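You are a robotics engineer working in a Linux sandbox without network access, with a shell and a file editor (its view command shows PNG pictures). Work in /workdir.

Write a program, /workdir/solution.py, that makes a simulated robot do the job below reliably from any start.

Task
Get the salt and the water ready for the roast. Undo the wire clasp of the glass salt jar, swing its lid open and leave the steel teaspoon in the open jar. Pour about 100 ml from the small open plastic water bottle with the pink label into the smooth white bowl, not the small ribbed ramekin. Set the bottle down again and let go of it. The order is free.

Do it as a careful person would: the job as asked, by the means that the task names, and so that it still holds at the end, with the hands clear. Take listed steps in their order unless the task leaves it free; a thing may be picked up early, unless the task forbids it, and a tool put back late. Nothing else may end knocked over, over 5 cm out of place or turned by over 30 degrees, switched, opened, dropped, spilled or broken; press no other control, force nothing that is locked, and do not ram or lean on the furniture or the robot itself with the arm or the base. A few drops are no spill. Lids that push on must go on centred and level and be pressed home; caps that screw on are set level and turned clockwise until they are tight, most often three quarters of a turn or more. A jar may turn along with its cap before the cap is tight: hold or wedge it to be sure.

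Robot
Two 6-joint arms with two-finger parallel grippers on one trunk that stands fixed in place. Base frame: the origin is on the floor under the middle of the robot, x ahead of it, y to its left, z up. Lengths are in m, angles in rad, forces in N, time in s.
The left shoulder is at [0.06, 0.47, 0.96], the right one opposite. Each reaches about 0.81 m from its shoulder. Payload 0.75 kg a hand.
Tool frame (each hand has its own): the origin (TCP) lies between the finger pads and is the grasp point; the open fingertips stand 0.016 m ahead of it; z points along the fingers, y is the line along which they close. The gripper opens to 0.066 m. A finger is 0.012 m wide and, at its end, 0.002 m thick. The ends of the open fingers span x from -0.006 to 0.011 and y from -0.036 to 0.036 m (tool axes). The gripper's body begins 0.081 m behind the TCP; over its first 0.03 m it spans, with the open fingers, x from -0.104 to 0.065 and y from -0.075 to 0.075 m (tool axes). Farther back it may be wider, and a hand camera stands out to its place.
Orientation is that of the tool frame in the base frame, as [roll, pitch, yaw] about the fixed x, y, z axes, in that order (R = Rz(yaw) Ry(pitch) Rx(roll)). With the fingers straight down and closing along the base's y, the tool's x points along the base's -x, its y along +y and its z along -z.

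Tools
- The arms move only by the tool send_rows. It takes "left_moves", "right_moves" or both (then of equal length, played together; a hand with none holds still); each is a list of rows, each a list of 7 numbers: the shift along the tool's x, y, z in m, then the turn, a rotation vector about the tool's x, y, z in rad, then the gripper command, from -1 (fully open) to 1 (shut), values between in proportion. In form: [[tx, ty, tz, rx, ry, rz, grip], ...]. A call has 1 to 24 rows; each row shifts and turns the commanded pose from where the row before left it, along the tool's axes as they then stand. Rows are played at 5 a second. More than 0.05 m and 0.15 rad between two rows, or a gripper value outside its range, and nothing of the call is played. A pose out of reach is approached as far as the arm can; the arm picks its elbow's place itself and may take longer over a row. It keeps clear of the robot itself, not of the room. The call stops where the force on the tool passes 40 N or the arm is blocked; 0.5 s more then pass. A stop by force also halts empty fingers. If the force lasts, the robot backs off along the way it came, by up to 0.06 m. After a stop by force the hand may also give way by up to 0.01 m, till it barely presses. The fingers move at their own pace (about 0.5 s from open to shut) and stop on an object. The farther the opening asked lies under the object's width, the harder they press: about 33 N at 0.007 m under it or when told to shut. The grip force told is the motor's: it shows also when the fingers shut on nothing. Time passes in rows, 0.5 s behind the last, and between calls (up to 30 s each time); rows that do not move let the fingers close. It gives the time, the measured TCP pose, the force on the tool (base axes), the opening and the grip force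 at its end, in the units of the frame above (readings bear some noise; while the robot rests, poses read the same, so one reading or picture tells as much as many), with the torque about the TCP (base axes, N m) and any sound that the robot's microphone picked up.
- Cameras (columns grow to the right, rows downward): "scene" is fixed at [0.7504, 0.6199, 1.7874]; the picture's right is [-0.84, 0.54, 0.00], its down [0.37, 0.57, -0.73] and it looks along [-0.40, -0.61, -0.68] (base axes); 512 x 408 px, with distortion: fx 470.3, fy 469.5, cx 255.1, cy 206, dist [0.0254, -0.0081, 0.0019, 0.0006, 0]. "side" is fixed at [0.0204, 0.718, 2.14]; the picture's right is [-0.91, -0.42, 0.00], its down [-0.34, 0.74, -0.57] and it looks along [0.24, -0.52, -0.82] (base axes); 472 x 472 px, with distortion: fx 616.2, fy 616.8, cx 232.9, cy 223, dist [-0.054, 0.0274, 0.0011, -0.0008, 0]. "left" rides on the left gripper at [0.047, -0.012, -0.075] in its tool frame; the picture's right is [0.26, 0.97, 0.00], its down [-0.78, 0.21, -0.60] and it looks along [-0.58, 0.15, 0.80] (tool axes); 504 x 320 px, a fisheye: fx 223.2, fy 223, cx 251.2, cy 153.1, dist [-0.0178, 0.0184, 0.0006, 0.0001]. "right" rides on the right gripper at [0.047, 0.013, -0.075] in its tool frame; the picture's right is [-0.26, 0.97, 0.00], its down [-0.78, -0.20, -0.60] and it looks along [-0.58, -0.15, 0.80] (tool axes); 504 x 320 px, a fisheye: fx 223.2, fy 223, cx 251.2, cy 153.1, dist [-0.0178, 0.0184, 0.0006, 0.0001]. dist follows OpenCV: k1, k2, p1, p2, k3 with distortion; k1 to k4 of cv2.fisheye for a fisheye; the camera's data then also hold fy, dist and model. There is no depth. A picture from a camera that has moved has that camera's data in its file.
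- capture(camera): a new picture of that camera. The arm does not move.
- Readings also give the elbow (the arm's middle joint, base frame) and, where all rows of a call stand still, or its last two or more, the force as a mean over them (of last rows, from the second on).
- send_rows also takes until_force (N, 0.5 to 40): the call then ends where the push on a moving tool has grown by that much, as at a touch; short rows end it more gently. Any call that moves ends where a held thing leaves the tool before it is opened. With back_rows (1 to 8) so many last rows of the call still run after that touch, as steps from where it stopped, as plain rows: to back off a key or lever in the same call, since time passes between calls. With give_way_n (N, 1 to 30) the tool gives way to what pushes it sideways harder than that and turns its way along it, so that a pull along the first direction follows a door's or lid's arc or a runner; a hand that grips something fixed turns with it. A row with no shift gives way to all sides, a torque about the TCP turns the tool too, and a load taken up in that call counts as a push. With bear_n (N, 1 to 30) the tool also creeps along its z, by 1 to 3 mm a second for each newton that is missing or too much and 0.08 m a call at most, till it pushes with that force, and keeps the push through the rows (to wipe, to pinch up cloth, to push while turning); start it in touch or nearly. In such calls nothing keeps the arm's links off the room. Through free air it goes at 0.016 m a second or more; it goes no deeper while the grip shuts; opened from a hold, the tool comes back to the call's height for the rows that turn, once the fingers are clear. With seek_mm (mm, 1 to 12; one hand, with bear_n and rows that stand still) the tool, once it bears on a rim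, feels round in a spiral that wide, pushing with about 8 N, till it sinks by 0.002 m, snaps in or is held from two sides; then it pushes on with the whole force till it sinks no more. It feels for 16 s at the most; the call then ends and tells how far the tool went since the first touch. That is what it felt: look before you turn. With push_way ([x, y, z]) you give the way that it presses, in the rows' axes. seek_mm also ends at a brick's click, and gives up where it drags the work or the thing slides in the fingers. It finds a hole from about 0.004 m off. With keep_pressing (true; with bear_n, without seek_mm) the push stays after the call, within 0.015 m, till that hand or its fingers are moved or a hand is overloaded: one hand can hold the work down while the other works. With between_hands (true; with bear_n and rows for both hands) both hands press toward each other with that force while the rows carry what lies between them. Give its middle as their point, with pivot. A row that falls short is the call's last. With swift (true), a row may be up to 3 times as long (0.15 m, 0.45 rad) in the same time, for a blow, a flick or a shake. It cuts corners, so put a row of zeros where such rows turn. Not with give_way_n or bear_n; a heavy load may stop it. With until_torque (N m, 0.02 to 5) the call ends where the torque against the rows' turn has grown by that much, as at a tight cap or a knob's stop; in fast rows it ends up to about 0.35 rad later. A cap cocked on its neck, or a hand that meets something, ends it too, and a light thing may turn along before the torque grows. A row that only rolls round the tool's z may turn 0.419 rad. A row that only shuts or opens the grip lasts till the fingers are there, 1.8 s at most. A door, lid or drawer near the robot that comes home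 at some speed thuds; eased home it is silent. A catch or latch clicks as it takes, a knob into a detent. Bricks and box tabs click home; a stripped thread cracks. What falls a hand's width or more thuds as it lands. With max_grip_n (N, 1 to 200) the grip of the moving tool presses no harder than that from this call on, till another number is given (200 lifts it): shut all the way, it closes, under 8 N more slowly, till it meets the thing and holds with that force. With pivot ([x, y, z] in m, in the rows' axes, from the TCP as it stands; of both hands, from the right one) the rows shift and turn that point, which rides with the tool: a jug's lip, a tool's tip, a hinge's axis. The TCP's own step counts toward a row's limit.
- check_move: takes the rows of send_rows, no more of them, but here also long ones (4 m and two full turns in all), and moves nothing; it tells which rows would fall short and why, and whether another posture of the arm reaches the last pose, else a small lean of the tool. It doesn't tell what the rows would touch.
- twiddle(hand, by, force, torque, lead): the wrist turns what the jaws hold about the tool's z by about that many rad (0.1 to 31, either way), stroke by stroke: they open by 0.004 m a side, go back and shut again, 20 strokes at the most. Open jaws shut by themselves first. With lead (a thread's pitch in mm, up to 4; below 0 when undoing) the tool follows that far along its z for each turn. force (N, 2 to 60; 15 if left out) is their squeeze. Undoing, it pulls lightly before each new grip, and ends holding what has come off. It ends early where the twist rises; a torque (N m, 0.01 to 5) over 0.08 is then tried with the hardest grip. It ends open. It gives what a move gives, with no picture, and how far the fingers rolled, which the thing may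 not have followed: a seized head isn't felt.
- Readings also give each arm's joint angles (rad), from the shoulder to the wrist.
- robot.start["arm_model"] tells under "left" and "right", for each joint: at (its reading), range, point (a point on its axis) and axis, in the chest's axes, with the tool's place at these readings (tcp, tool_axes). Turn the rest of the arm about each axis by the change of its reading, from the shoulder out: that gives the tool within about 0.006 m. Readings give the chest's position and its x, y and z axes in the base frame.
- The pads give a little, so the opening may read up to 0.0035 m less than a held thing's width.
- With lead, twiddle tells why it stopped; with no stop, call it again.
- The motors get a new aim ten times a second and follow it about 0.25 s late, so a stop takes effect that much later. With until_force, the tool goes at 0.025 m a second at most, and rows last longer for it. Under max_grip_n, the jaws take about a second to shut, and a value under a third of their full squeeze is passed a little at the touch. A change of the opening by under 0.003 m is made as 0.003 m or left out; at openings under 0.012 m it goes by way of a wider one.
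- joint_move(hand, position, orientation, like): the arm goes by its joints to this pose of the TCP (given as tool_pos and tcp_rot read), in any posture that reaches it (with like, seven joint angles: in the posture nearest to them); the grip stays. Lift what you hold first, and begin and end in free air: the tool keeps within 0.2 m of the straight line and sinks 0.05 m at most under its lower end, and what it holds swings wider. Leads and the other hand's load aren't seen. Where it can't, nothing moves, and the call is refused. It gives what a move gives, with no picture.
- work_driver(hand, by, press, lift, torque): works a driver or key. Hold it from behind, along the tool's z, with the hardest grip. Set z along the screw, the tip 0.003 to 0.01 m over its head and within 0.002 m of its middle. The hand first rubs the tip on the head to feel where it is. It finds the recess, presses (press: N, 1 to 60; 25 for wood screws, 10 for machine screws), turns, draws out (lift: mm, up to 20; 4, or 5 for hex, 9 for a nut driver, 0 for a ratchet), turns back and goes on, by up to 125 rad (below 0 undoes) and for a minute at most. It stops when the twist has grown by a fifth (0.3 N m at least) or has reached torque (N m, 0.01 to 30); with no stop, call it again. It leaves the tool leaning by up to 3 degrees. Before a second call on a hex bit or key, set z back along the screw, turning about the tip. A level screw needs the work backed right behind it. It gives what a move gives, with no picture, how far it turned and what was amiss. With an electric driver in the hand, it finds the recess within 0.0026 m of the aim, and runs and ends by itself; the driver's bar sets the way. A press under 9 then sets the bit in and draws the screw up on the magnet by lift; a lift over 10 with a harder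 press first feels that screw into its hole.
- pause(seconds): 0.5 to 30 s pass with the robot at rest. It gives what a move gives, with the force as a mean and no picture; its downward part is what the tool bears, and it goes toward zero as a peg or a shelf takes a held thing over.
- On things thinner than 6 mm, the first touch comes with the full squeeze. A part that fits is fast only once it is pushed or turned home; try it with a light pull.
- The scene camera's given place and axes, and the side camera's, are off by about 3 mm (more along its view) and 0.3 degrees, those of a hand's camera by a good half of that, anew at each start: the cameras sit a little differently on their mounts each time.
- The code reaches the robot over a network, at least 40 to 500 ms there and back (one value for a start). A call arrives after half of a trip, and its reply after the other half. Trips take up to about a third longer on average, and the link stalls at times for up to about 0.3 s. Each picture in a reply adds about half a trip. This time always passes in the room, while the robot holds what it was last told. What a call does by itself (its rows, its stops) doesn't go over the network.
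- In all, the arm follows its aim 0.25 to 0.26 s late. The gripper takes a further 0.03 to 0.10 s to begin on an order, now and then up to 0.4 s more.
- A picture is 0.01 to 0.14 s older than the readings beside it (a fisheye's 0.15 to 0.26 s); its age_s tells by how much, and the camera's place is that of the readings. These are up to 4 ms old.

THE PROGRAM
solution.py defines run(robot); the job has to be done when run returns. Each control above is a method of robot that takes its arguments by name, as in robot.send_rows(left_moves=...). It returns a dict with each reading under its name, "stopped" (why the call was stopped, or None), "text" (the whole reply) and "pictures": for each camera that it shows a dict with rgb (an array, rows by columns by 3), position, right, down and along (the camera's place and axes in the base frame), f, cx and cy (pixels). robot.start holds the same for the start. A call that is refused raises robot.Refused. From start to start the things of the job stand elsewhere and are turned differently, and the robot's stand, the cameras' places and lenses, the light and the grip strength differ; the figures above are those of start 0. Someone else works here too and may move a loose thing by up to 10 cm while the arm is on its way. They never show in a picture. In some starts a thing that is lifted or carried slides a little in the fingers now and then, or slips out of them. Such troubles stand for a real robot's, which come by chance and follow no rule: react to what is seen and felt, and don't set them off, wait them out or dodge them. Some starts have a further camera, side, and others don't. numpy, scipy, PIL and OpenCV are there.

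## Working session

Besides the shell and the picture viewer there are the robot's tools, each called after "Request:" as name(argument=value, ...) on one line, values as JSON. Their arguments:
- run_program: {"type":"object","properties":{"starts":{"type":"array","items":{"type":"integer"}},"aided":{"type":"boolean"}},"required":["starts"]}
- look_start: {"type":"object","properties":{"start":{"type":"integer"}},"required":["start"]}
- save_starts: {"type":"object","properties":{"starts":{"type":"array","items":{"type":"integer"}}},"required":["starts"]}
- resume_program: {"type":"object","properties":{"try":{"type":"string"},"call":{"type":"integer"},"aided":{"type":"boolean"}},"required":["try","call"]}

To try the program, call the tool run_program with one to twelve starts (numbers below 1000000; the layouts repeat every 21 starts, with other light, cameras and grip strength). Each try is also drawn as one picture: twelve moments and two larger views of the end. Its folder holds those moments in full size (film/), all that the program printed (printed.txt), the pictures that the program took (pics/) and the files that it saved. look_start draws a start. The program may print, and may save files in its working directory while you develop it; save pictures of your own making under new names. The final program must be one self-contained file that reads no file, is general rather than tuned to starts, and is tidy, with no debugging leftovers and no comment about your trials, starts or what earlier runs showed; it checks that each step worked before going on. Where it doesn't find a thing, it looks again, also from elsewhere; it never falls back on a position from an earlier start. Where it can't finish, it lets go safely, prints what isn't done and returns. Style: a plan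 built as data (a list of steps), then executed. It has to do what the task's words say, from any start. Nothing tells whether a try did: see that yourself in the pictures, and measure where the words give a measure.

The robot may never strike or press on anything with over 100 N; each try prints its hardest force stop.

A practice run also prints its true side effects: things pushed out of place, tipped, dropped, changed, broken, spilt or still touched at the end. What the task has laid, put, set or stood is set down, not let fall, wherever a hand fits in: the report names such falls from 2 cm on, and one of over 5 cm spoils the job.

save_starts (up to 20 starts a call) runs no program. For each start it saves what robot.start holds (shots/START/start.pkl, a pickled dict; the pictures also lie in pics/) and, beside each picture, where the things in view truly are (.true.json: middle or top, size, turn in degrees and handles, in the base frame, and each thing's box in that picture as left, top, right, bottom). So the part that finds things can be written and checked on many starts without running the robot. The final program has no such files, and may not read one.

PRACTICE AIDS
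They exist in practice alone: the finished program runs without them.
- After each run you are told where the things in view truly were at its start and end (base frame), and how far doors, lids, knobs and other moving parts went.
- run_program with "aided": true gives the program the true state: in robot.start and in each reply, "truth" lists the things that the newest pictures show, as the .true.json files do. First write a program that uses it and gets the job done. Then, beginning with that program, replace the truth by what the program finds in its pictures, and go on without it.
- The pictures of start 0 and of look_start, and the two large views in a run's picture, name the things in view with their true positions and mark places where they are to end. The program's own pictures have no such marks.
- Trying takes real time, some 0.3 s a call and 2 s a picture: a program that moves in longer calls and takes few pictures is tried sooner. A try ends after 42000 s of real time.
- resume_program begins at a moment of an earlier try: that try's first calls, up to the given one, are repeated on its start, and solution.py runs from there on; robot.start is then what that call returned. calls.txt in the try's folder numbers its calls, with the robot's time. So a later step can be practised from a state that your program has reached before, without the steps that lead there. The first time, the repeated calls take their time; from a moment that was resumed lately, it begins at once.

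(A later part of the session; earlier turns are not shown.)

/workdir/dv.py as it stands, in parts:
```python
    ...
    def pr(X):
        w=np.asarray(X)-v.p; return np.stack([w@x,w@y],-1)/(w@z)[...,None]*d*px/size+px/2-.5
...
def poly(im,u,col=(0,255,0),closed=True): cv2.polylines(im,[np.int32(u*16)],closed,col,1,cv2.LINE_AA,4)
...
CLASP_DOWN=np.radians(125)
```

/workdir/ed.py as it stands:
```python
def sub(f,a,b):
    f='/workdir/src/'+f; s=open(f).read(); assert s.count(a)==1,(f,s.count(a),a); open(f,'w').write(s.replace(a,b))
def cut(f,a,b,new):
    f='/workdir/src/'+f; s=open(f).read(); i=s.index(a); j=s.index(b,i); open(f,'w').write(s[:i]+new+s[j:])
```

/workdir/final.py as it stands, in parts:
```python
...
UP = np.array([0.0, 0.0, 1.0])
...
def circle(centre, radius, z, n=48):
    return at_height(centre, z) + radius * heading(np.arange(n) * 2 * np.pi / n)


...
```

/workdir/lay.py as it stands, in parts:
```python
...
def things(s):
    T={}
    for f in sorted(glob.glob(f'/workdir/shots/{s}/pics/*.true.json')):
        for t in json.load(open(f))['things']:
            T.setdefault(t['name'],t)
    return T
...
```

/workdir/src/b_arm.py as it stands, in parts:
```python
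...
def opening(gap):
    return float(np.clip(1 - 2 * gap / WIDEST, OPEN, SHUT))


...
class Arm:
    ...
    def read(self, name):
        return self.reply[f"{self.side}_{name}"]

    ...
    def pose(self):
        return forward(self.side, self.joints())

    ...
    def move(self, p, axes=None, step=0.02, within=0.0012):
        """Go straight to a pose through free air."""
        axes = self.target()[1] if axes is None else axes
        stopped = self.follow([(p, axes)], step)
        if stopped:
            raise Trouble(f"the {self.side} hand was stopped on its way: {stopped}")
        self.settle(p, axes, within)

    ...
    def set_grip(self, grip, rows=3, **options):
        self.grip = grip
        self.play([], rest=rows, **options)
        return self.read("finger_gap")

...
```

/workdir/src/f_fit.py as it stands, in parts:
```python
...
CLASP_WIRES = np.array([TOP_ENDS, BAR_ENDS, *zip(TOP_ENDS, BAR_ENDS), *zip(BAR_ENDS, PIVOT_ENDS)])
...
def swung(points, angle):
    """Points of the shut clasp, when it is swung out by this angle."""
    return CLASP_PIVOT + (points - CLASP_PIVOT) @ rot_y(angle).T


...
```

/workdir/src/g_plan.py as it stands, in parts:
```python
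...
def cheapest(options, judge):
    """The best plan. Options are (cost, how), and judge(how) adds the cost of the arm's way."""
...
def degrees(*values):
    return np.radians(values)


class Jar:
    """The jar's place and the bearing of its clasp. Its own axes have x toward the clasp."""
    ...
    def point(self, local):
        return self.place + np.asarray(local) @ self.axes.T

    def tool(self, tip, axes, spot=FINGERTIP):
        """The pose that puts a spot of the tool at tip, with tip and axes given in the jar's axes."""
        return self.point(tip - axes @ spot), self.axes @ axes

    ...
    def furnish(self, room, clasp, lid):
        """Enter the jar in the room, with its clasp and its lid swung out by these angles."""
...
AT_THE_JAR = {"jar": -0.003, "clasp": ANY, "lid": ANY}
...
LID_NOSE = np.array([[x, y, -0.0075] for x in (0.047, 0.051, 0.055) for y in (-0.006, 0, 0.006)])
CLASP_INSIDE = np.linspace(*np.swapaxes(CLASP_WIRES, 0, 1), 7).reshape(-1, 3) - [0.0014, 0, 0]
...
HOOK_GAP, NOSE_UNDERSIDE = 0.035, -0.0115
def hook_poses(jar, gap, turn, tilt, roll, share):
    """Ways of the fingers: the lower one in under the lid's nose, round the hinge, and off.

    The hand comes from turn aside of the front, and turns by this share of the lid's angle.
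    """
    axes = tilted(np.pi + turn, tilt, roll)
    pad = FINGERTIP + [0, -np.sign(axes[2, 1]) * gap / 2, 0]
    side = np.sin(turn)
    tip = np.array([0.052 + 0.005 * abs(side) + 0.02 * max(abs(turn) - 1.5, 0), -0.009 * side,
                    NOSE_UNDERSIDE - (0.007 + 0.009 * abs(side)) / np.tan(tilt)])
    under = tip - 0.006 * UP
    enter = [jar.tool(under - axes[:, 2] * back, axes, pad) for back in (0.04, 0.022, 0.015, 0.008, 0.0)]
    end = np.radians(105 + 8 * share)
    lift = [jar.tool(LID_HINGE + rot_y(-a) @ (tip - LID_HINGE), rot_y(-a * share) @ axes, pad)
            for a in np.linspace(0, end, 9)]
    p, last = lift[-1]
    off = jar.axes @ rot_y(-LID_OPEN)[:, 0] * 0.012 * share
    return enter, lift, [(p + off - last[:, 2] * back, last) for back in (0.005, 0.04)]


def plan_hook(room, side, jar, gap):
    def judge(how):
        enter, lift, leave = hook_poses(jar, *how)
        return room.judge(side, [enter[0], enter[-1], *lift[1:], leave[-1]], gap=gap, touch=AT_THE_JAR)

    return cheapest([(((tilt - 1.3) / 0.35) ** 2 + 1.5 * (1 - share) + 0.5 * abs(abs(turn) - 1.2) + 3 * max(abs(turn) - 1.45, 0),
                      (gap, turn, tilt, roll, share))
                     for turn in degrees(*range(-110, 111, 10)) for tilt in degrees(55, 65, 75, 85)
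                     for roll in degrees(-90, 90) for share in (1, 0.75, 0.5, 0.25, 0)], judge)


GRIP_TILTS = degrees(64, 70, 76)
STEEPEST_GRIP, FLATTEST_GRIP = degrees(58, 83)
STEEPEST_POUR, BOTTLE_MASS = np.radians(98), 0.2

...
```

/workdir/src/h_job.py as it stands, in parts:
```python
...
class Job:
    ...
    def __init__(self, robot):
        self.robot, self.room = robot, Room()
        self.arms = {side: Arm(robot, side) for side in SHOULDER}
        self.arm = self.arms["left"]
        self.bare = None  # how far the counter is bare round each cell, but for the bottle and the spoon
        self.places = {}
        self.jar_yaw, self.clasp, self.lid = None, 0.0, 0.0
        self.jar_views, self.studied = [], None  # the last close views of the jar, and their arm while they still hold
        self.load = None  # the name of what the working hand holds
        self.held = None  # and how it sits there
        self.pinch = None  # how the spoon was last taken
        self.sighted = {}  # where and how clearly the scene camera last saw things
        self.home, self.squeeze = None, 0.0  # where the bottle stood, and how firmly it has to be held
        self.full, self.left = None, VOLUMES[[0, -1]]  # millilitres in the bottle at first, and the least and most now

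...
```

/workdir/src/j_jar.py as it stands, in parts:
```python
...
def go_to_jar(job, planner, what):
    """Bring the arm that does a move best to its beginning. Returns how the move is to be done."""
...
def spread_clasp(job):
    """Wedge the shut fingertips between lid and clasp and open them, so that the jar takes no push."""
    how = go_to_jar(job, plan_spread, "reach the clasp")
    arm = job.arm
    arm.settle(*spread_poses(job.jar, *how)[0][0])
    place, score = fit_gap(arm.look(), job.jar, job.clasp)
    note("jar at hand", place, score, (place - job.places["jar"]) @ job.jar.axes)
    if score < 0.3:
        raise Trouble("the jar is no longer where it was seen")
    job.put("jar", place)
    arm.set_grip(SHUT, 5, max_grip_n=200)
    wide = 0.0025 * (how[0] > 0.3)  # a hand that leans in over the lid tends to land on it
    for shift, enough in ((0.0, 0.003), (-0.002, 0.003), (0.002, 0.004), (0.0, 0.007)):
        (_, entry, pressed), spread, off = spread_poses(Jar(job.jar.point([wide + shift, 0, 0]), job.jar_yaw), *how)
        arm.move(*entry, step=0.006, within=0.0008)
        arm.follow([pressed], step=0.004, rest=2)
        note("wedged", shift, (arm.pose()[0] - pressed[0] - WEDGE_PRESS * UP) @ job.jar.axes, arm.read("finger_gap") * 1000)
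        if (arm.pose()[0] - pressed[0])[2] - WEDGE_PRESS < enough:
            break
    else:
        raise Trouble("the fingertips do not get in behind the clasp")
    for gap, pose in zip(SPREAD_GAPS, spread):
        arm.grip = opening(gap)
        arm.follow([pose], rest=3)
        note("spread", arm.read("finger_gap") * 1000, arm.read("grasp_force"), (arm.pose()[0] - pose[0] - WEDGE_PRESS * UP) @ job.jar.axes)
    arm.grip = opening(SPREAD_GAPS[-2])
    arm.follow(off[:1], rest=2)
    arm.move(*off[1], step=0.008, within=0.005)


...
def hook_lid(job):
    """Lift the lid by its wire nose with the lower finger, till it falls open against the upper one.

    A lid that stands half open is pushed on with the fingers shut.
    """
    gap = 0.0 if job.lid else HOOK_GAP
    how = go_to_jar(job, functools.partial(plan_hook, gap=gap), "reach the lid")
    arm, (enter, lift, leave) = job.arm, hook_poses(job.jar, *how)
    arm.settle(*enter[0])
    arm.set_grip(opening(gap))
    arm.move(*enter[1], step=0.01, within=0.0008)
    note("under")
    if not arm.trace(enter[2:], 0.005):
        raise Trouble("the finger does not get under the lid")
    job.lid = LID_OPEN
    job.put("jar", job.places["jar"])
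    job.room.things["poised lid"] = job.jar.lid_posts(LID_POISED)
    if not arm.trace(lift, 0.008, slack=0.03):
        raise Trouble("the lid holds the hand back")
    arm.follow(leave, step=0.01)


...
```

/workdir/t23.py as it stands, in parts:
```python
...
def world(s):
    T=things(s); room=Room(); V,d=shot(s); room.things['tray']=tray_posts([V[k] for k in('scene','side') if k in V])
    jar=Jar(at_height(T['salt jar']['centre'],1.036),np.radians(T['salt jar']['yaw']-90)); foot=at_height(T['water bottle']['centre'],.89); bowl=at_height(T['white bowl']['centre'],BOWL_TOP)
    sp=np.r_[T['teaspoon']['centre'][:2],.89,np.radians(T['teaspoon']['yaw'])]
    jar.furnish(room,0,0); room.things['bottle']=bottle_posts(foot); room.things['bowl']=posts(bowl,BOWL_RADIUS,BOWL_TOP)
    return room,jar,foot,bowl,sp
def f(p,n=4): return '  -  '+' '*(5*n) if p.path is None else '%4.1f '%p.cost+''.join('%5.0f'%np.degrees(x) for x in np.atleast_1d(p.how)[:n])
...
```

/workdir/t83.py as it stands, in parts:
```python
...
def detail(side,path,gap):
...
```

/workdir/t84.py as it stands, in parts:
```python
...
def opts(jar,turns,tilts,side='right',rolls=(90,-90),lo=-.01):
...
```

View /workdir/m.png

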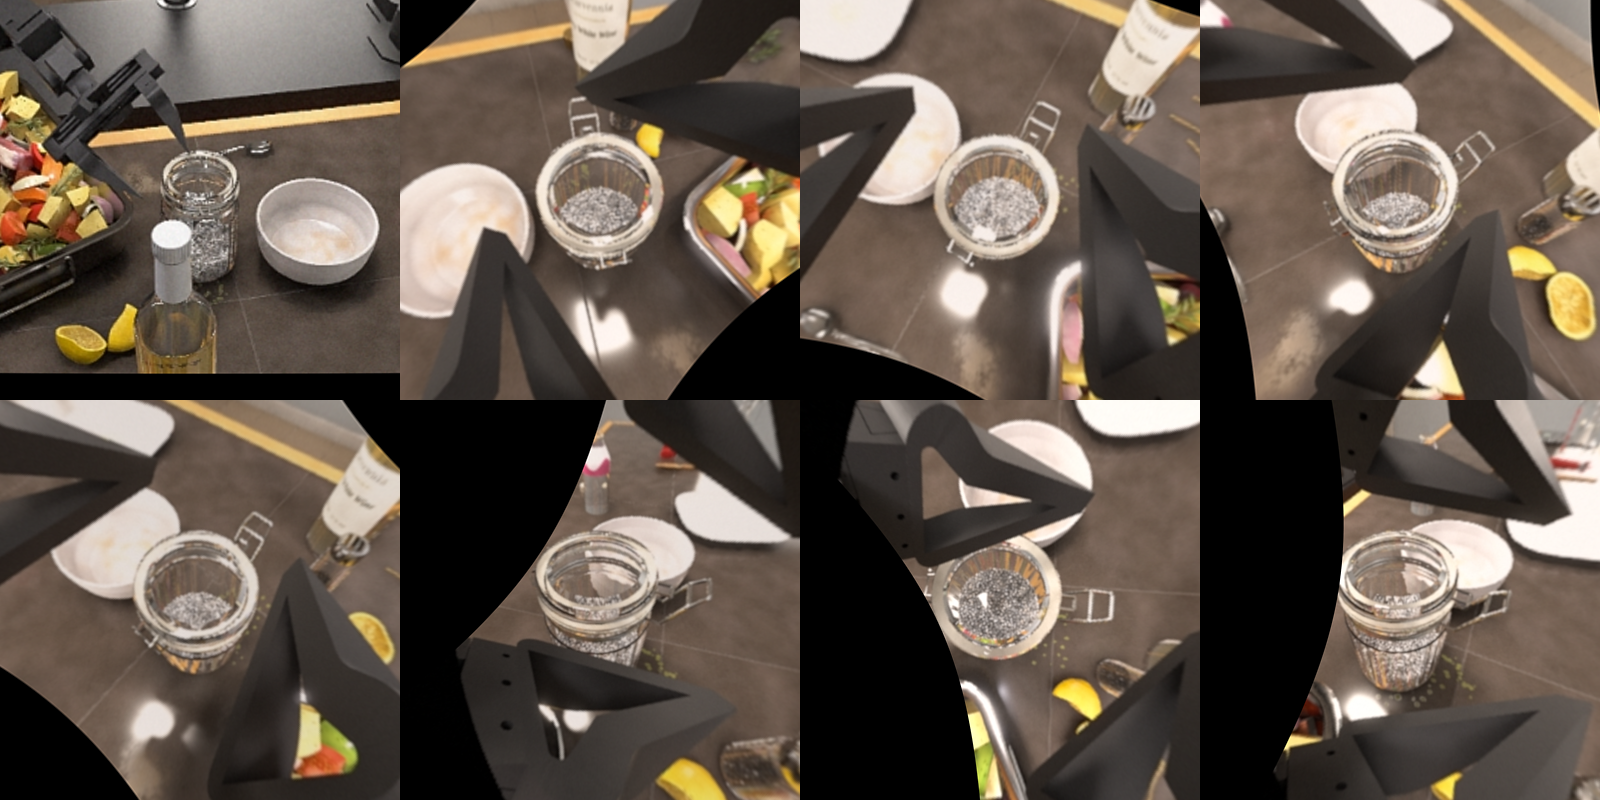

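```bash
cd /workdir; cat > t86.py <<'E'
exec(open('t84.py').read().split("if __name__")[0])
from lay import things
tops=[]
for s in range(21):
    for k,t in things(s).items():
        if k not in('wire clasp','salt jar lid','teaspoon','salt jar','water bottle','white bowl') and t.get('size'): tops.append((round(t['centre'][2]+t['size'][2]/2,3),k))
print(sorted(tops)[-6:],{k for _,k in tops})
print(room.things['tray'][:,:2].max(0))
room.things['tray'][:,3]-=.015
for pl,yaw in (([0.6037,-0.0926,1.039],-4.2),([0.6014,-0.0907,1.036],-2.9),([0.6053,-0.0924,1.038],-3.2),([0.606,-0.096,1.037],1),([0.6035,-0.1055,1.037],5.1)):
    jar=Jar(np.array(pl),np.radians(yaw)); jar.furnish(room,.45,0); print(pl,yaw)
    seen=set()
    for r in opts(jar,range(-130,-89,5),range(60,86,5),rolls=(90,-90,105,-105,120,-120),lo=0):
        if r[1:4] in seen: continue
        seen.add(r[1:4]); print('  ',*r[:-1],[(float(a),b,c,d) for a,b,c,d in detail('right',r[-1],HOOK_GAP)[:2]])
        if len(seen)>7: break
E
time python3 t86.py | cut -c1-250 | head -70
```

```text
[ 0.606 -0.093  1.036] -4.0
[(0.982, 'potato chunk'), (0.982, 'potato chunk'), (0.983, 'rosemary sprig'), (0.983, 'rosemary sprig'), (0.991, 'potato chunk'), (0.991, 'potato chunk')] {'rosemary sprig', 'white onion slice', 'red onion slice', 'potato chunk', 'tomato wedge', 'red
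[ 0.65 -0.23]
[0.6037, -0.0926, 1.039] -4.2
   0.0285 -100 70 -120 1 1.3 0.56 [(0.0285, 'hand0', 'jar', 1), (0.0289, 'hand0', 'lid', 1)]
   0.0234 -100 70 -105 0.75 1.9 0.48 [(0.0234, 'hand0', 'lid', 1), (0.0238, 'hand0', 'jar', 1)]
   0.0233 -105 70 -120 0.75 0.4 0.73 [(0.0233, 'hand0', 'jar', 1), (0.0233, 'hand0', 'lid', 1)]
   0.0223 -105 75 -120 1 0.3 0.82 [(0.0223, 'hand0', 'tray', 1), (0.0242, 'hand0', 'jar', 1)]
   0.0217 -100 75 -120 1 0.6 0.68 [(0.0217, 'hand0', 'tray', 1), (0.0274, 'hand6', 'lid', 1)]
   0.0216 -105 65 -120 0.75 1.0 0.61 [(0.0216, 'hand0', 'jar', 1), (0.0216, 'hand0', 'lid', 1)]
   0.0216 -95 75 -120 1 2.4 0.44 [(0.0216, 'hand0', 'tray', 1), (0.0285, 'hand3', 'tray', 0)]
   0.0212 -100 75 -105 1 1.1 0.62 [(0.0212, 'hand3', 'tray', 1), (0.0248, 'hand0', 'tray', 10)]
[0.6014, -0.0907, 1.036] -2.9
   0.0279 -100 70 -120 1 1.5 0.53 [(0.0279, 'hand0', 'tray', 1), (0.0285, 'hand0', 'jar', 1)]
   0.0234 -100 70 -105 0.75 2.3 0.44 [(0.0234, 'hand0', 'lid', 1), (0.0238, 'hand0', 'jar', 1)]
   0.0233 -105 70 -120 0.75 0.5 0.71 [(0.0233, 'hand0', 'jar', 1), (0.0233, 'hand0', 'lid', 1)]
   0.0216 -105 65 -120 0.75 1.1 0.58 [(0.0216, 'hand0', 'jar', 1), (0.0216, 'hand0', 'lid', 1)]
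   0.0195 -105 75 -120 1 0.3 0.81 [(0.0195, 'hand0', 'tray', 1), (0.0242, 'hand0', 'jar', 1)]
   0.019 -100 75 -105 1 1.2 0.59 [(0.019, 'hand3', 'tray', 0), (0.0218, 'hand0', 'tray', 10)]
   0.0187 -100 75 -120 1 0.7 0.65 [(0.0187, 'hand0', 'tray', 1), (0.0248, 'hand3', 'tray', 0)]
   0.0103 -105 80 -120 1 0.2 0.87 [(0.0103, 'hand0', 'tray', 1), (0.0136, 'hand3', 'tray', 0)]
[0.6053, -0.0924, 1.038] -3.2
   0.0285 -100 70 -120 1 2.1 0.48 [(0.0285, 'hand0', 'jar', 1), (0.0289, 'hand0', 'lid', 1)]
   0.0233 -105 70 -120 0.75 0.6 0.68 [(0.0233, 'hand0', 'jar', 1), (0.0233, 'hand0', 'lid', 1)]
   0.0216 -105 65 -120 0.75 1.4 0.54 [(0.0216, 'hand0', 'jar', 1), (0.0216, 'hand0', 'lid', 1)]
   0.0211 -105 75 -120 1 0.3 0.78 [(0.0211, 'hand0', 'tray', 1), (0.0242, 'hand0', 'jar', 1)]
   0.021 -100 75 -105 1 1.5 0.54 [(0.021, 'hand3', 'tray', 0), (0.0238, 'hand0', 'tray', 10)]
   0.0207 -100 75 -120 1 0.9 0.61 [(0.0207, 'hand0', 'tray', 1), (0.0269, 'hand3', 'tray', 0)]
   0.0119 -105 80 -120 1 0.2 0.85 [(0.0119, 'hand0', 'tray', 1), (0.0156, 'hand3', 'tray', 0)]
   0.0113 -100 80 -120 1 0.5 0.7 [(0.0113, 'hand0', 'tray', 1), (0.0158, 'hand3', 'tray', 0)]
[0.606, -0.096, 1.037] 1
   0.0233 -105 70 -120 0.75 2.0 0.49 [(0.0233, 'hand0', 'jar', 1), (0.0233, 'hand0', 'lid', 1)]
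   0.0197 -105 75 -120 1 0.8 0.62 [(0.0197, 'hand0', 'tray', 1), (0.0242, 'hand0', 'jar', 1)]
   0.0103 -105 80 -120 1 0.5 0.71 [(0.0103, 'hand0', 'tray', 1), (0.0148, 'hand3', 'tray', 0)]
   0.0103 -100 80 -120 1 2.0 0.48 [(0.0103, 'hand0', 'tray', 1), (0.0168, 'hand3', 'tray', 0)]
   0.0029 -110 70 90 1 2.5 0.42 [(0.0029, 'hand2', 'lid', 1), (0.0046, 'hand2', 'jar', 1)]
   0.0015 -105 80 90 1 2.2 0.45 [(0.0015, 'hand2', 'lid', 1), (0.0025, 'hand2', 'jar', 1)]
   0.0009 -105 85 -120 1 0.4 0.77 [(0.0009, 'hand0', 'tray', 1), (0.0039, 'hand3', 'tray', 0)]
   0.0009 -100 85 -120 1 1.2 0.57 [(0.0009, 'hand0', 'tray', 1), (0.0067, 'hand3', 'tray', 0)]
[0.6035, -0.1055, 1.037] 5.1
   0.0197 -105 75 -120 1 1.8 0.49 [(0.0197, 'hand0', 'tray', 1), (0.0242, 'hand0', 'jar', 1)]
   0.0103 -105 80 -120 1 1.0 0.59 [(0.0103, 'hand0', 'tray', 1), (0.0153, 'hand3', 'tray', 0)]
   0.0009 -105 85 -120 1 0.6 0.66 [(0.0009, 'hand0', 'tray', 1), (0.0046, 'hand3', 'tray', 0)]
real	0m11.927s
user	0m12.056s
sys	0m0.062s
```

```bash
cd /workdir; cat > e13.py <<'E'
from ed import *
sub('src/g_plan.py','''def plan_hook(room, side, jar, gap):
    def judge(how):
        enter, lift, leave = hook_poses(jar, *how)
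        return room.judge(side, [enter[0], enter[-1], *lift[1:], leave[-1]], gap=gap, touch=AT_THE_JAR)

    return cheapest([(((tilt - 1.3) / 0.35) ** 2 + 1.5 * (1 - share) + 0.5 * abs(abs(turn) - 1.2) + 3 * max(abs(turn) - 1.45, 0),
                      (gap, turn, tilt, roll, share))
                     for turn in degrees(*range(-110, 111, 10)) for tilt in degrees(55, 65, 75, 85)
                     for roll in degrees(-90, 90) for share in (1, 0.75, 0.5, 0.25, 0)], judge)
''','''def plan_hook(room, side, jar, gap):
    """Fingers that are not one straight over the other open wider, for the upper one to clear the lid."""
    def judge(how):
        enter, lift, leave = hook_poses(jar, *how)
        return room.judge(side, [enter[0], enter[-1], *lift[1:], leave[-1]], gap=how[0], touch=AT_THE_JAR)

    def cost(turn, tilt, roll, share):
        return (((tilt - 1.3) / 0.35) ** 2 + 1.5 * (1 - share) + 2 * abs(np.cos(roll))
                + 0.5 * abs(abs(turn) - 1.2) + 3 * max(abs(turn) - 1.45, 0))

    hows = itertools.product(degrees(*range(-110, 111, 10), -105, 105), degrees(55, 65, 70, 75, 85),
                             degrees(-90, 90, -105, 105, -120, 120), (1, 0.75, 0.5, 0.25, 0))
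    return cheapest([(cost(*how), (gap / np.sin(how[2]) ** 2, *how)) for how in hows], judge)
''')
sub('src/j_jar.py','''    gap = 0.0 if job.lid else HOOK_GAP
    how = go_to_jar(job, functools.partial(plan_hook, gap=gap), "reach the lid")
''','''    how = go_to_jar(job, functools.partial(plan_hook, gap=0.0 if job.lid else HOOK_GAP), "reach the lid")
''')
sub('src/j_jar.py','''    arm.set_grip(opening(gap))
    arm.move(*enter[1]''','''    arm.set_grip(opening(how[0]))
    arm.move(*enter[1]''')
E
python3 e13.py; cat > t87.py <<'E'
from t23 import *
for s in range(21):
    room,jar,foot,bowl,sp=world(s); jar.furnish(room,CLASP_DOWN if s!=19 else .45,0); t=time.time()
    print(s,*[f(p._replace(how=p.how and p.how[1:]),3)+' %s |'%(p.how and p.how[4]) for p in (plan_hook(room,side,jar,HOOK_GAP) for side in('left','right'))],'%.1fs'%(time.time()-t))
room=world(19)[0]
for pl,yaw in (([0.6037,-0.0926,1.039],-4.2),([0.6014,-0.0907,1.036],-2.9),([0.6053,-0.0924,1.038],-3.2),([0.606,-0.096,1.037],1),([0.6035,-0.1055,1.037],5.1),([0.6035,-0.095,1.037],-10)):
    jar=Jar(np.array(pl),np.radians(yaw)); jar.furnish(room,.45,0); p=plan_hook(room,'right',jar,HOOK_GAP)
    print(pl,yaw,f(p._replace(how=p.how and p.how[1:]),3),p.how and p.how[4],p.path and min(q[2] for q in p.path))
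    if p.path:
        enter,lift,leave=hook_poses(jar,*p.how); gap=p.how[0]
        def dist(P,pose):
            x,y,z=((jar.point(P)-pose[0])@pose[1]).T; d=.016-z; y=np.abs(y)-gap/2
            return np.max([-d,-.001-.36*d-x,x-.0095-.19*d,-y,y-.002-.36*d],0)
        rim=np.vstack([circle((0,0),.046,z,180) for z in np.arange(-.03,.0051,.0025)])
        print('   rim %.4f nose %.4f clasp %.4f'%tuple(min(dist(P,e).min() for e in enter) for P in(rim,LID_NOSE-[0,0,.002],swung(CLASP_INSIDE,.43))),'lift0 nose',dist(LID_NOSE-[0,0,.006],lift[0]).round(4))
E
python3 t87.py | cut -c1-200; grep -h "arms" runs/03[23]_start{124,103}/notes.txt 2>/dev/null| cut -c1-160
```

```text
0  2.4   -50   85   90 0 |  0.2    80   75   90 1 | 0.2s
1   -                  None |  1.3   -50   75  -90 0.25 | 0.2s
2   -                  None |  0.1    70   75   90 1 | 0.2s
3  0.4    80   75   90 1 |   -                  None | 0.2s
4  1.7   -70   75   90 0 |  1.8    30   85   90 0.25 | 0.3s
5  0.1    80   75   90 1 |  3.0  -100   65   90 1 | 0.3s
6  0.7   -80   85  -90 1 |  1.1    70   85   90 0.75 | 0.1s
7   -                  None |  0.6   -70   65   90 1 | 0.3s
8  0.2   -60   75   90 1 |  1.8   -40   75  -90 0 | 0.1s
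9  0.6   -80   85  -90 1 |  1.6    70   75   90 0 | 0.1s
10  1.9    50   75   90 0 |  0.4    80   85  -90 1 | 0.1s
11  2.3   -40   85  -90 0 |  0.4    80   85   90 1 | 0.2s
12  1.7    60   75  -90 0 |  0.5    80   85   90 1 | 0.1s
13   -                  None |  0.2    80   75   90 1 | 0.2s
14  0.1   -80   75  -90 1 |  0.8    80   85   90 1 | 0.0s
15  0.2    50   75  -90 1 |  0.8   -80   85  -90 1 | 0.1s
16   -                  None |  0.2    50   75  -90 1 | 0.2s
17  1.0    70   75  -90 0.75 |  5.1  -110   55   90 0.25 | 0.6s
18  0.7    80   85   90 1 |  0.0   -70   75  -90 1 | 0.0s
19   -                  None |   -                  None | 0.4s
20  0.2   -80   75   90 1 |  1.5   -30   75   90 0.25 | 0.1s
[0.6037, -0.0926, 1.039] -4.2   -                  None None
[0.6014, -0.0907, 1.036] -2.9   -                  None None
[0.6053, -0.0924, 1.038] -3.2   -                  None None
[0.606, -0.096, 1.037] 1   -                  None None
[0.6035, -0.1055, 1.037] 5.1   -                  None None
[0.6035, -0.095, 1.037] -10   -                  None None
198 v58 t266 arms {left:(inf None) right:(11.642 (0.524 0.873 -1.571))}
259 v66 t350 arms {left:(inf None) right:(11.038 (0.524 0.785 -1.571))}
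335 v80 t442 arms {left:(inf None) right:(7.948 (0.087 0.960 1.571))}
381 v88 t498 arms {left:(inf None) right:(inf None)}
381 v88 t498 arms {left:(inf None) right:(3.045 (-1.571 1.134 -1.571 0.250))}
203 v60 t241 arms {left:(inf None) right:(11.722 (0.524 0.873 -1.571))}
328 v78 t401 arms {left:(inf None) right:(11.374 (0.524 0.873 -1.571))}
430 v96 t518 arms {left:(inf None) right:(10.959 (0.524 0.785 -1.571))}
503 v106 t604 arms {left:(inf None) right:(4.356 (0.120 0.349 1.047 3.142 1.047))}
503 v106 t604 arms {left:(inf None) right:(4.356 (0.120 0.349 1.047 3.142 1.047))}
549 v116 t656 arms {left:(inf None) right:(6.698 (-1.920 0.960 1.571 0.250))}Traceback (most recent call last):
  File "/workdir/e13.py", line 2, in <module>
    sub('src/g_plan.py','''def plan_hook(room, side, jar, gap):
    ~~~^^^^^^^^^^^^^^^^^^^^^^^^^^^^^^^^^^^^^^^^^^^^^^^^^^^^^^^^
        def judge(how):
        ^^^^^^^^^^^^^^^
    ...<19 lines>...
        return cheapest([(cost(*how), (gap / np.sin(how[2]) ** 2, *how)) for how in hows], judge)
        ^^^^^^^^^^^^^^^^^^^^^^^^^^^^^^^^^^^^^^^^^^^^^^^^^^^^^^^^^^^^^^^^^^^^^^^^^^^^^^^^^^^^^^^^^
    ''')
    ^^^^
  File "/workdir/ed.py", line 2, in sub
    f='/workdir/src/'+f; s=open(f).read(); assert s.count(a)==1,(f,s.count(a),a); open(f,'w').write(s.replace(a,b))
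                           ~~~~^^^
FileNotFoundError: [Errno 2] No such file or directory: '/workdir/src/src/g_plan.py'
```

```bash
cd /workdir; sed -i "s#'src/#'#" e13.py; python3 e13.py; python3 t87.py | cut -c1-200
```

```text
0  2.4   -50   85   90 0 |  0.2    80   75   90 1 | 0.5s
1  3.9  -105   85 -120 1 |  1.3   -50   75  -90 0.25 | 0.8s
2   -                  None |  0.1    70   75   90 1 | 0.6s
3  0.4    80   75   90 1 |   -                  None | 0.9s
4  1.7   -70   75   90 0 |  1.8    30   85   90 0.25 | 0.6s
5  0.1    80   75   90 1 |  2.6  -100   70   90 1 | 0.9s
6  0.7   -80   85  -90 1 |  1.1    70   85   90 0.75 | 0.2s
7  3.0   105   75  120 1 |  0.6   -70   65   90 1 | 0.8s
8  0.2   -60   75   90 1 |  1.8   -40   75  -90 0 | 0.3s
9  0.6   -80   85  -90 1 |  1.6    70   75   90 0 | 0.3s
10  1.9    50   75   90 0 |  0.4    80   85  -90 1 | 0.3s
11  2.3   -40   85  -90 0 |  0.4    80   85   90 1 | 0.4s
12  1.7    60   75  -90 0 |  0.5    80   85   90 1 | 0.3s
13   -                  None |  0.2    80   75   90 1 | 0.6s
14  0.1   -80   75  -90 1 |  0.8    80   85   90 1 | 0.1s
15  0.2    50   75  -90 1 |  0.8   -80   85  -90 1 | 0.1s
16   -                  None |  0.2    50   75  -90 1 | 0.6s
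17  0.6    80   70  -90 1 |  2.2   -90   70 -120 1 | 0.9s
18  0.7    80   85   90 1 |  0.0   -70   75  -90 1 | 0.1s
19   -                  None |  3.6  -100   75 -120 1 | 1.7s
20  0.2   -80   75   90 1 |  1.5   -30   75   90 0.25 | 0.2s
[0.6037, -0.0926, 1.039] -4.2  3.4  -100   75 -120 1 0.6863864720915938
   rim 0.0015 nose 0.0088 clasp -0.0034 lift0 nose [0.004  0.0059 0.0077 0.0022 0.0041 0.0059 0.0004 0.0023 0.0041]
[0.6014, -0.0907, 1.036] -2.9  3.6  -100   75 -120 1 0.6613494356026819
   rim 0.0015 nose 0.0088 clasp -0.0034 lift0 nose [0.004  0.0059 0.0077 0.0022 0.0041 0.0059 0.0004 0.0023 0.0041]
[0.6053, -0.0924, 1.038] -3.2  3.7  -100   75 -120 1 0.6229905989569975
   rim 0.0015 nose 0.0088 clasp -0.0034 lift0 nose [0.004  0.0059 0.0077 0.0022 0.0041 0.0059 0.0004 0.0023 0.0041]
[0.606, -0.096, 1.037] 1  4.7  -105   75 -120 0.5 0.6311440836480815
   rim 0.0001 nose 0.0087 clasp -0.0035 lift0 nose [0.0038 0.0058 0.0079 0.0021 0.0041 0.0062 0.0004 0.0024 0.0045]
[0.6035, -0.1055, 1.037] 5.1  5.6  -105   75 -120 0.5 0.5050258816408628
   rim 0.0001 nose 0.0087 clasp -0.0035 lift0 nose [0.0038 0.0058 0.0079 0.0021 0.0041 0.0062 0.0004 0.0024 0.0045]
[0.6035, -0.095, 1.037] -10  3.1  -100   75 -120 1 0.8961461276285858
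   rim 0.0015 nose 0.0088 clasp -0.0034 lift0 nose [0.004  0.0059 0.0077 0.0022 0.0041 0.0059 0.0004 0.0023 0.0041]
```

```bash
cd /workdir; grep -n "CLASP_PIVOT\|CLASP_WIRES\|LID_HINGE" src/f_fit.py | head; sed -n '/^CLASP_PIVOT/,/^def /p' src/f_fit.py | head -30; cat > t88.py <<'E'
from t23 import *
jar=Jar(np.zeros(3),0)
def draw(how,clasp=.43):
    gap=how[0]; enter,lift,leave=hook_poses(jar,*how); ims=[]
    for pose in (enter[-1],):
      for A in (np.array([[1,0,0],[0,-1,0]]),np.array([[1,0,0],[0,0,-1]]),np.array([np.cross(pose[1][:,2],UP)/np.sin(how[2]),-np.cross(np.cross(pose[1][:,2],UP),pose[1][:,2])/np.sin(how[2])])):
        im=np.full((400,400,3),255,np.uint8); pr=lambda P:(np.asarray(P)-[.055,0,-.015])@A.T*5000+200
        for z in(.005,-.007,-.0185): poly(im,pr(circle((0,0),.046,z,90)),(150,150,150))
        for w in swung(CLASP_WIRES,clasp): poly(im,pr(w),(255,0,0),False)
        poly(im,pr([[.045,-.006,-.0075],[.055,-.006,-.0075],[.055,.006,-.0075],[.045,.006,-.0075]]),(0,150,0),False)
        for sg in(1,-1):
            F=np.array([[[x,sg*(gap/2+y),.016-d] for x,y in((-.001-.36*d,0),(.0095+.19*d,0),(.0095+.19*d,.002+.36*d),(-.001-.15*d,.002+.36*d))] for d in(0,.015,.03)])@pose[1].T+pose[0]
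            for q in F: poly(im,pr(q),(0,0,255))
            for q in np.swapaxes(F,0,1): poly(im,pr(q),(0,0,255),False)
        ims.append(im)
    return np.vstack(ims)
cv2.imwrite('m.png',np.hstack([draw((HOOK_GAP/np.sin(np.radians(h[2]))**2,*np.radians(h),1)) for h in((-90,65,-90),(-110,66,90),(-100,75,-120),(-100,75,-105))]))
E
python3 t88.py
```

```text
81:CLASP_PIVOT, LID_HINGE = np.array([0.056, 0, -0.033]), np.array([-0.054, 0, -0.013])
86:                                  for point, width in ((CLASP_TOP, 0.85), (CLASP_BAR, 1), (CLASP_PIVOT, 1)))
87:CLASP_WIRES = np.array([TOP_ENDS, BAR_ENDS, *zip(TOP_ENDS, BAR_ENDS), *zip(BAR_ENDS, PIVOT_ENDS)])
93:    middle = LID_HINGE + swing @ (SEAL_MIDDLE - LID_HINGE)
106:    top, bar = CLASP_TOP - CLASP_PIVOT, CLASP_BAR - CLASP_PIVOT
109:    swung = CLASP_PIVOT + loop @ np.swapaxes(rot(np.outer(angles, [0, 1, 0])), 1, 2)
135:    return CLASP_PIVOT + (points - CLASP_PIVOT) @ rot_y(angle).T
141:    wires, front = jar.point(swung(CLASP_WIRES, clasp)), heading(jar.yaw + np.linspace(-0.8, 0.8, 24))
CLASP_PIVOT, LID_HINGE = np.array([0.056, 0, -0.033]), np.array([-0.054, 0, -0.013])
CLASP_TOP, CLASP_BAR, CLASP_HALF_WIDTH = np.array([0.06, 0, 0.009]), np.array([0.056, 0, -0.003]), 0.0115
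SEAL_MIDDLE, SEAL = np.array([0.0, 0.0, -0.017]), (0.0385, 0.049)
JAR_RADIUS, LID_RADIUS, LID_TOP = 0.049, 0.046, 0.005
TOP_ENDS, BAR_ENDS, PIVOT_ENDS = (point + np.outer([-width, width], [0, CLASP_HALF_WIDTH, 0])
                                  for point, width in ((CLASP_TOP, 0.85), (CLASP_BAR, 1), (CLASP_PIVOT, 1)))
CLASP_WIRES = np.array([TOP_ENDS, BAR_ENDS, *zip(TOP_ENDS, BAR_ENDS), *zip(BAR_ENDS, PIVOT_ENDS)])


def seal_score(views, place, yaws, angles):
```

View /workdir/m.png

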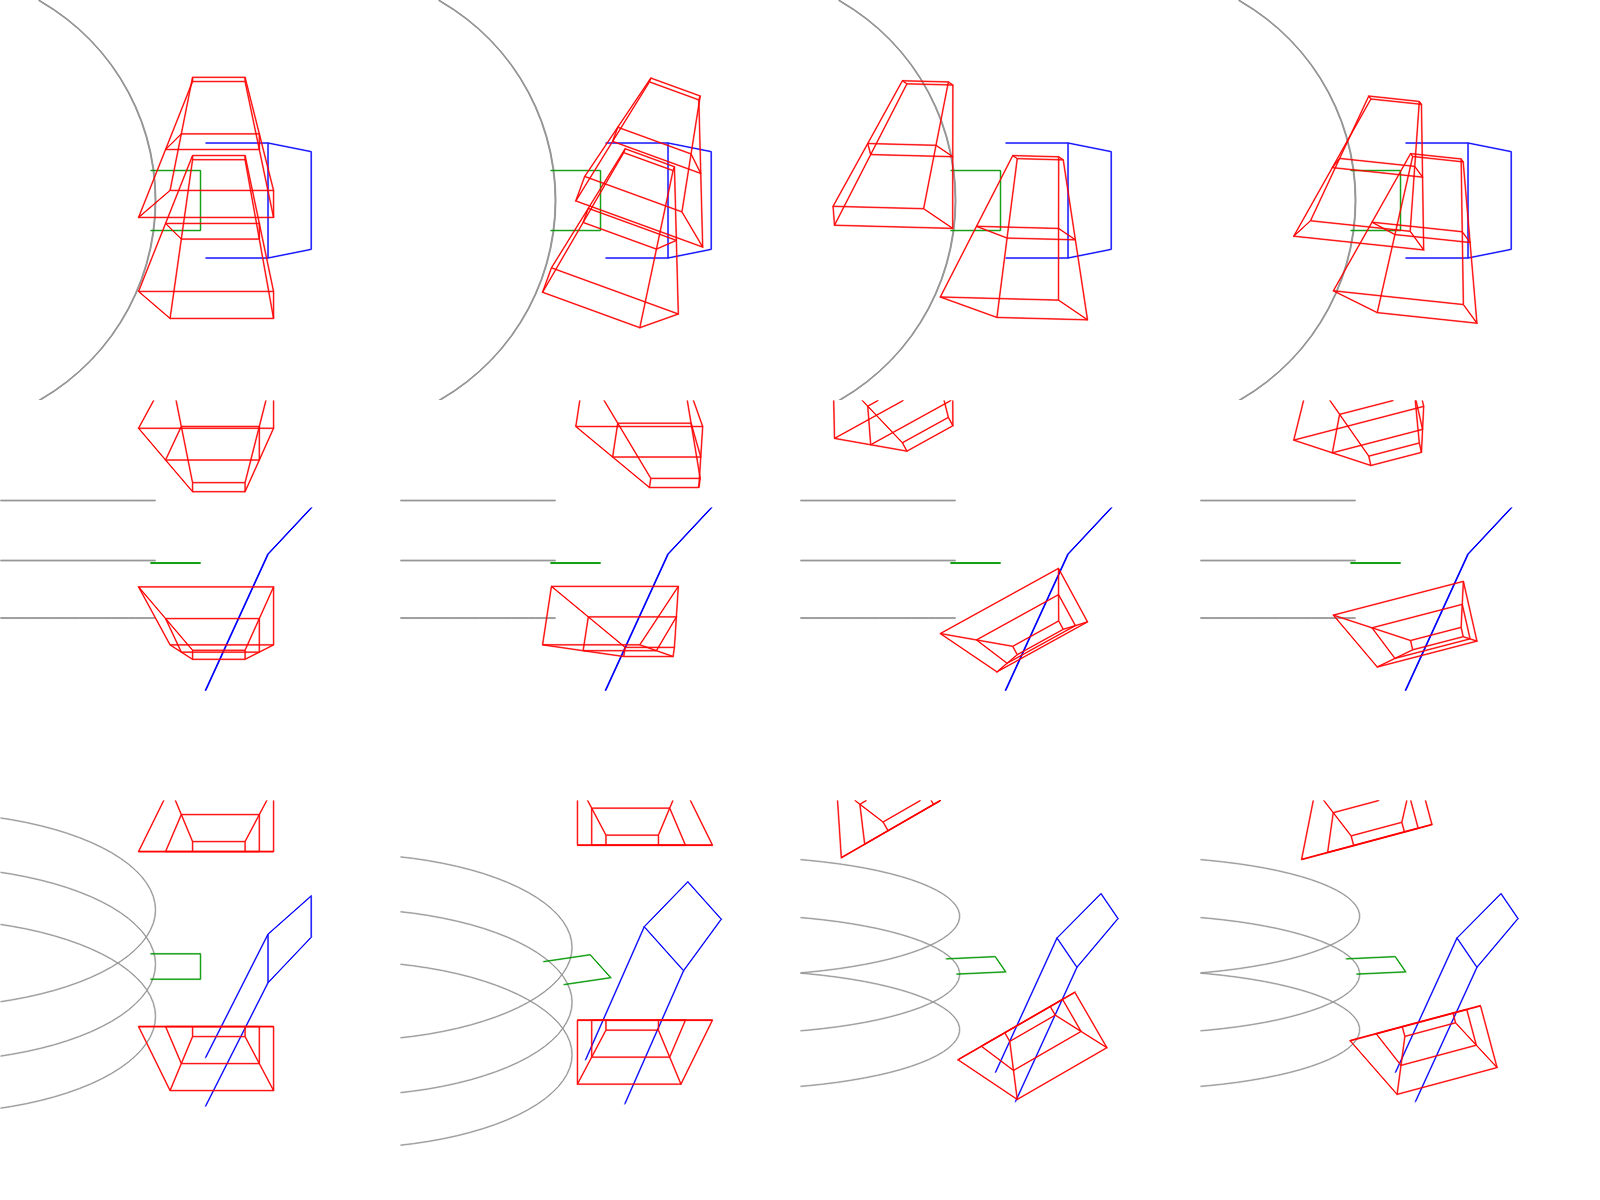

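```bash
cd /workdir; cat > e14.py <<'E'
from ed import *
sub('g_plan.py','''    The hand comes from turn aside of the front, and turns by this share of the lid's angle.
''','''    The hand comes from turn aside of the front, and turns by this share of the lid's angle.
    From the side, the finger comes in along the jar's wall, so that it passes inside the clasp.
''')
sub('g_plan.py','''                    NOSE_UNDERSIDE - (0.007 + 0.009 * abs(side)) / np.tan(tilt)])
    under = tip - 0.006 * UP
    enter = [jar.tool(under - axes[:, 2] * back, axes, pad) for back in (0.04, 0.022, 0.015, 0.008, 0.0)]
''','''                    NOSE_UNDERSIDE - (0.007 + 0.009 * abs(side)) / np.tan(tilt) + 0.008 * axes[0, 0] * axes[2, 0]])
    under, way_in = tip - 0.006 * UP, axes[:, 2] + [0.25 * (abs(turn) > 1.5), 0, 0]
    enter = [jar.tool(under - way_in * back, axes, pad) for back in (0.04, 0.022, 0.015, 0.008, 0.0)]
''')
sub('j_jar.py','''    wide = 0.0025 * (how[0] > 0.3)  # a hand that leans in over the lid tends to land on it
''','''    wide = next(job.wedge_aims) * (how[0] > 0.3)  # a hand that leans in over the lid tends to land on it
''')
sub('h_job.py','''        self.load = None  # the name''','''        self.wedge_aims = itertools.cycle((0.0025, 0.001))  # how far outward to aim at the clasp's gap, by turns
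        self.load = None  # the name''')
E
python3 e14.py; python3 t87.py | cut -c1-200 | tail -16; grep -E "wedged|spread|jar at hand|clasp " runs/036_start292/notes.txt | cut -c1-130 | grep -v "spread 1[0-9]\|spread 2[0-9]\|spread [0-9]\." | head -40;  for s in 229 250 271; do grep -E "wedged|jar at hand|clasp " runs/036_start$s/notes.txt | cut -c1-130 | head -6; done
```

```text
17  0.6    80   70  -90 1 |  2.1   -90   70 -120 1 | 0.8s
18  0.7    80   85   90 1 |  0.0   -70   75  -90 1 | 0.1s
19   -                  None |  3.5  -100   75 -120 1 | 1.7s
20  0.2   -80   75   90 1 |  1.5   -30   75   90 0.25 | 0.2s
[0.6037, -0.0926, 1.039] -4.2  3.2  -100   75 -120 1 0.6759193018724934
   rim 0.0009 nose 0.0042 clasp -0.0034 lift0 nose [ 0.0023  0.0045  0.0067 -0.0006  0.0012  0.0034 -0.0024 -0.0006  0.0013]
[0.6014, -0.0907, 1.036] -2.9  3.5  -100   75 -120 1 0.6506029228169592
   rim 0.0009 nose 0.0042 clasp -0.0034 lift0 nose [ 0.0023  0.0045  0.0067 -0.0006  0.0012  0.0034 -0.0024 -0.0006  0.0013]
[0.6053, -0.0924, 1.038] -3.2  3.6  -100   75 -120 1 0.6111386300803912
   rim 0.0009 nose 0.0042 clasp -0.0034 lift0 nose [ 0.0023  0.0045  0.0067 -0.0006  0.0012  0.0034 -0.0024 -0.0006  0.0013]
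[0.606, -0.096, 1.037] 1  4.6  -105   75 -120 0.5 0.6196640702560223
   rim -0.0005 nose 0.0043 clasp -0.0034 lift0 nose [ 0.0021  0.0047  0.0074 -0.0007  0.0016  0.0042 -0.0024 -0.0004  0.0017]
[0.6035, -0.1055, 1.037] 5.1  5.6  -105   75 -120 0.5 0.48890472262433127
   rim -0.0005 nose 0.0043 clasp -0.0034 lift0 nose [ 0.0021  0.0047  0.0074 -0.0007  0.0016  0.0042 -0.0024 -0.0004  0.0017]
[0.6035, -0.095, 1.037] -10  2.9  -100   75 -120 1 0.8886508597473166
   rim 0.0009 nose 0.0042 clasp -0.0034 lift0 nose [ 0.0023  0.0045  0.0067 -0.0006  0.0012  0.0034 -0.0024 -0.0006  0.0013]
0 v0 t0    truth clasp [0]
90 v29 t88 clasp [357.5 0.5586] 0.377
100 v31 t103 jar at hand [0.6027 -0.0932 1.039] 0.545 [-0.0013 0.0027 0.0026]
104 v31 t110 wedged 0.000 [-0.0016 -0.0003 0.0054] 0.000
110 v31 t117 wedged -0.002 [-0.0003 0 0.0051] 0.000
114 v31 t122 wedged 0.002 [-0.0019 -0.0004 0.005] 0.000
120 v31 t129 wedged 0.000 [-0.0008 -0.002 0.0051] 0.000
124 v31 t135 spread 34.100 0.000 [-0.0006 -0.0024 0.0047]
161 v39 t175 clasp [357 -0.1862] 0.411
161 v39 t175 TROUBLE the clasp is still shut
198 v47 t216 clasp [357 -0.7448] 0.390
211 v49 t230 jar at hand [0.6045 -0.0944 1.04] 0.497 [0.0005 0.0019 0.0034]
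218 v49 t239 wedged 0.000 [-0.0006 0.0004 -0.0004] 0.000
222 v49 t245 spread 33.800 0.100 [-0.001 0.0007 -0.0005]
257 v57 t281 clasp [0 0] 0.418
257 v57 t281 TROUBLE the clasp is still shut
306 v65 t340 clasp [360.4 -0.1862] 0.396
314 v67 t347 jar at hand [0.6037 -0.0967 1.04] 0.484 [-0.0013 0.0026 0.0025]
321 v67 t357 wedged 0.000 [-0.0001 0.0002 0.0012] 0.000
325 v67 t362 spread 33.800 0.100 [-0.0002 0.0006 0.0007]
375 v75 t422 clasp [362.2 0] 0.424
375 v75 t422 TROUBLE the clasp is still shut
421 v83 t480 clasp [2.458 0.5586] 0.421
429 v85 t487 jar at hand [0.6059 -0.098 1.04] 0.414 [-0.0005 0.003 0.004]
436 v85 t496 wedged 0.000 [-0.0009 -0.0003 0.0051] 0.000
442 v85 t503 wedged -0.002 [-0.0017 -0.0004 0.0052] 0.000
445 v85 t508 wedged 0.002 [-0.0014 -0.0014 0.0069] 0.000
448 v85 t512 wedged 0.000 [-0.0019 -0.0013 0.0067] 0.000
452 v85 t517 spread 34.100 0.000 [-0.003 -0.0005 0.0071]
498 v93 t574 clasp [2.458 0] 0.424
498 v93 t574 TROUBLE the clasp is still shut
544 v101 t632 clasp [2.333 0.1862] 0.428
557 v103 t646 jar at hand [0.6068 -0.0984 1.042] 0.450 [0.0006 0.003 0.0051]
564 v103 t656 wedged 0.000 [-0.0009 0.0014 -0.0023] 0.000
568 v103 t661 spread 33.500 0.000 [-0.0004 0.0014 -0.0028]
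612 v111 t713 clasp [4.791 0] 0.431
612 v111 t713 TROUBLE the clasp is still shut
650 v119 t751 clasp [5 0.5586] 0.408
662 v121 t763 jar at hand [0.6082 -0.1038 1.039] 0.423 [0.0017 0.0002 0.0025]
669 v121 t773 wedged 0.000 [-0.0004 -0 0.002] 0.000
0 v0 t0    truth clasp [0]
90 v29 t103 clasp [357.5 -0.3724] 0.417
100 v31 t119 jar at hand [0.6035 -0.0912 1.039] 0.575 [-0.0004 0.0007 0.0006]
106 v31 t129 wedged 0.000 [-0.0014 0.0002 0.0042] 0.000
109 v31 t134 wedged -0.002 [-0.0013 -0.0005 0.0064] 0.000
111 v31 t137 wedged 0.002 [-0.0007 -0.0007 0.009] 0.000
0 v0 t0    truth clasp [0]
90 v29 t91 clasp [-3.001 -1.304] 0.327
102 v31 t108 jar at hand [0.6019 -0.0885 1.04] 0.554 [0.0005 0.0021 0.0035]
109 v31 t118 wedged 0.000 [-0.0002 0.0023 -0.0009] 0.000
111 v31 t120    truth clasp [27.6]
148 v39 t161 clasp [356.8 25.14] 0.477
0 v0 t0    truth clasp [0]
90 v29 t118 clasp [357 -1.304] 0.349
103 v31 t141 jar at hand [0.6074 -0.0924 1.038] 0.555 [0.0016 -0.0002 0.0013]
110 v31 t153 wedged 0.000 [-0.0031 0.0017 0.0025] 0.000
112 v31 t157    truth clasp [24.7]
153 v39 t218 clasp [357 24.39] 0.478
```

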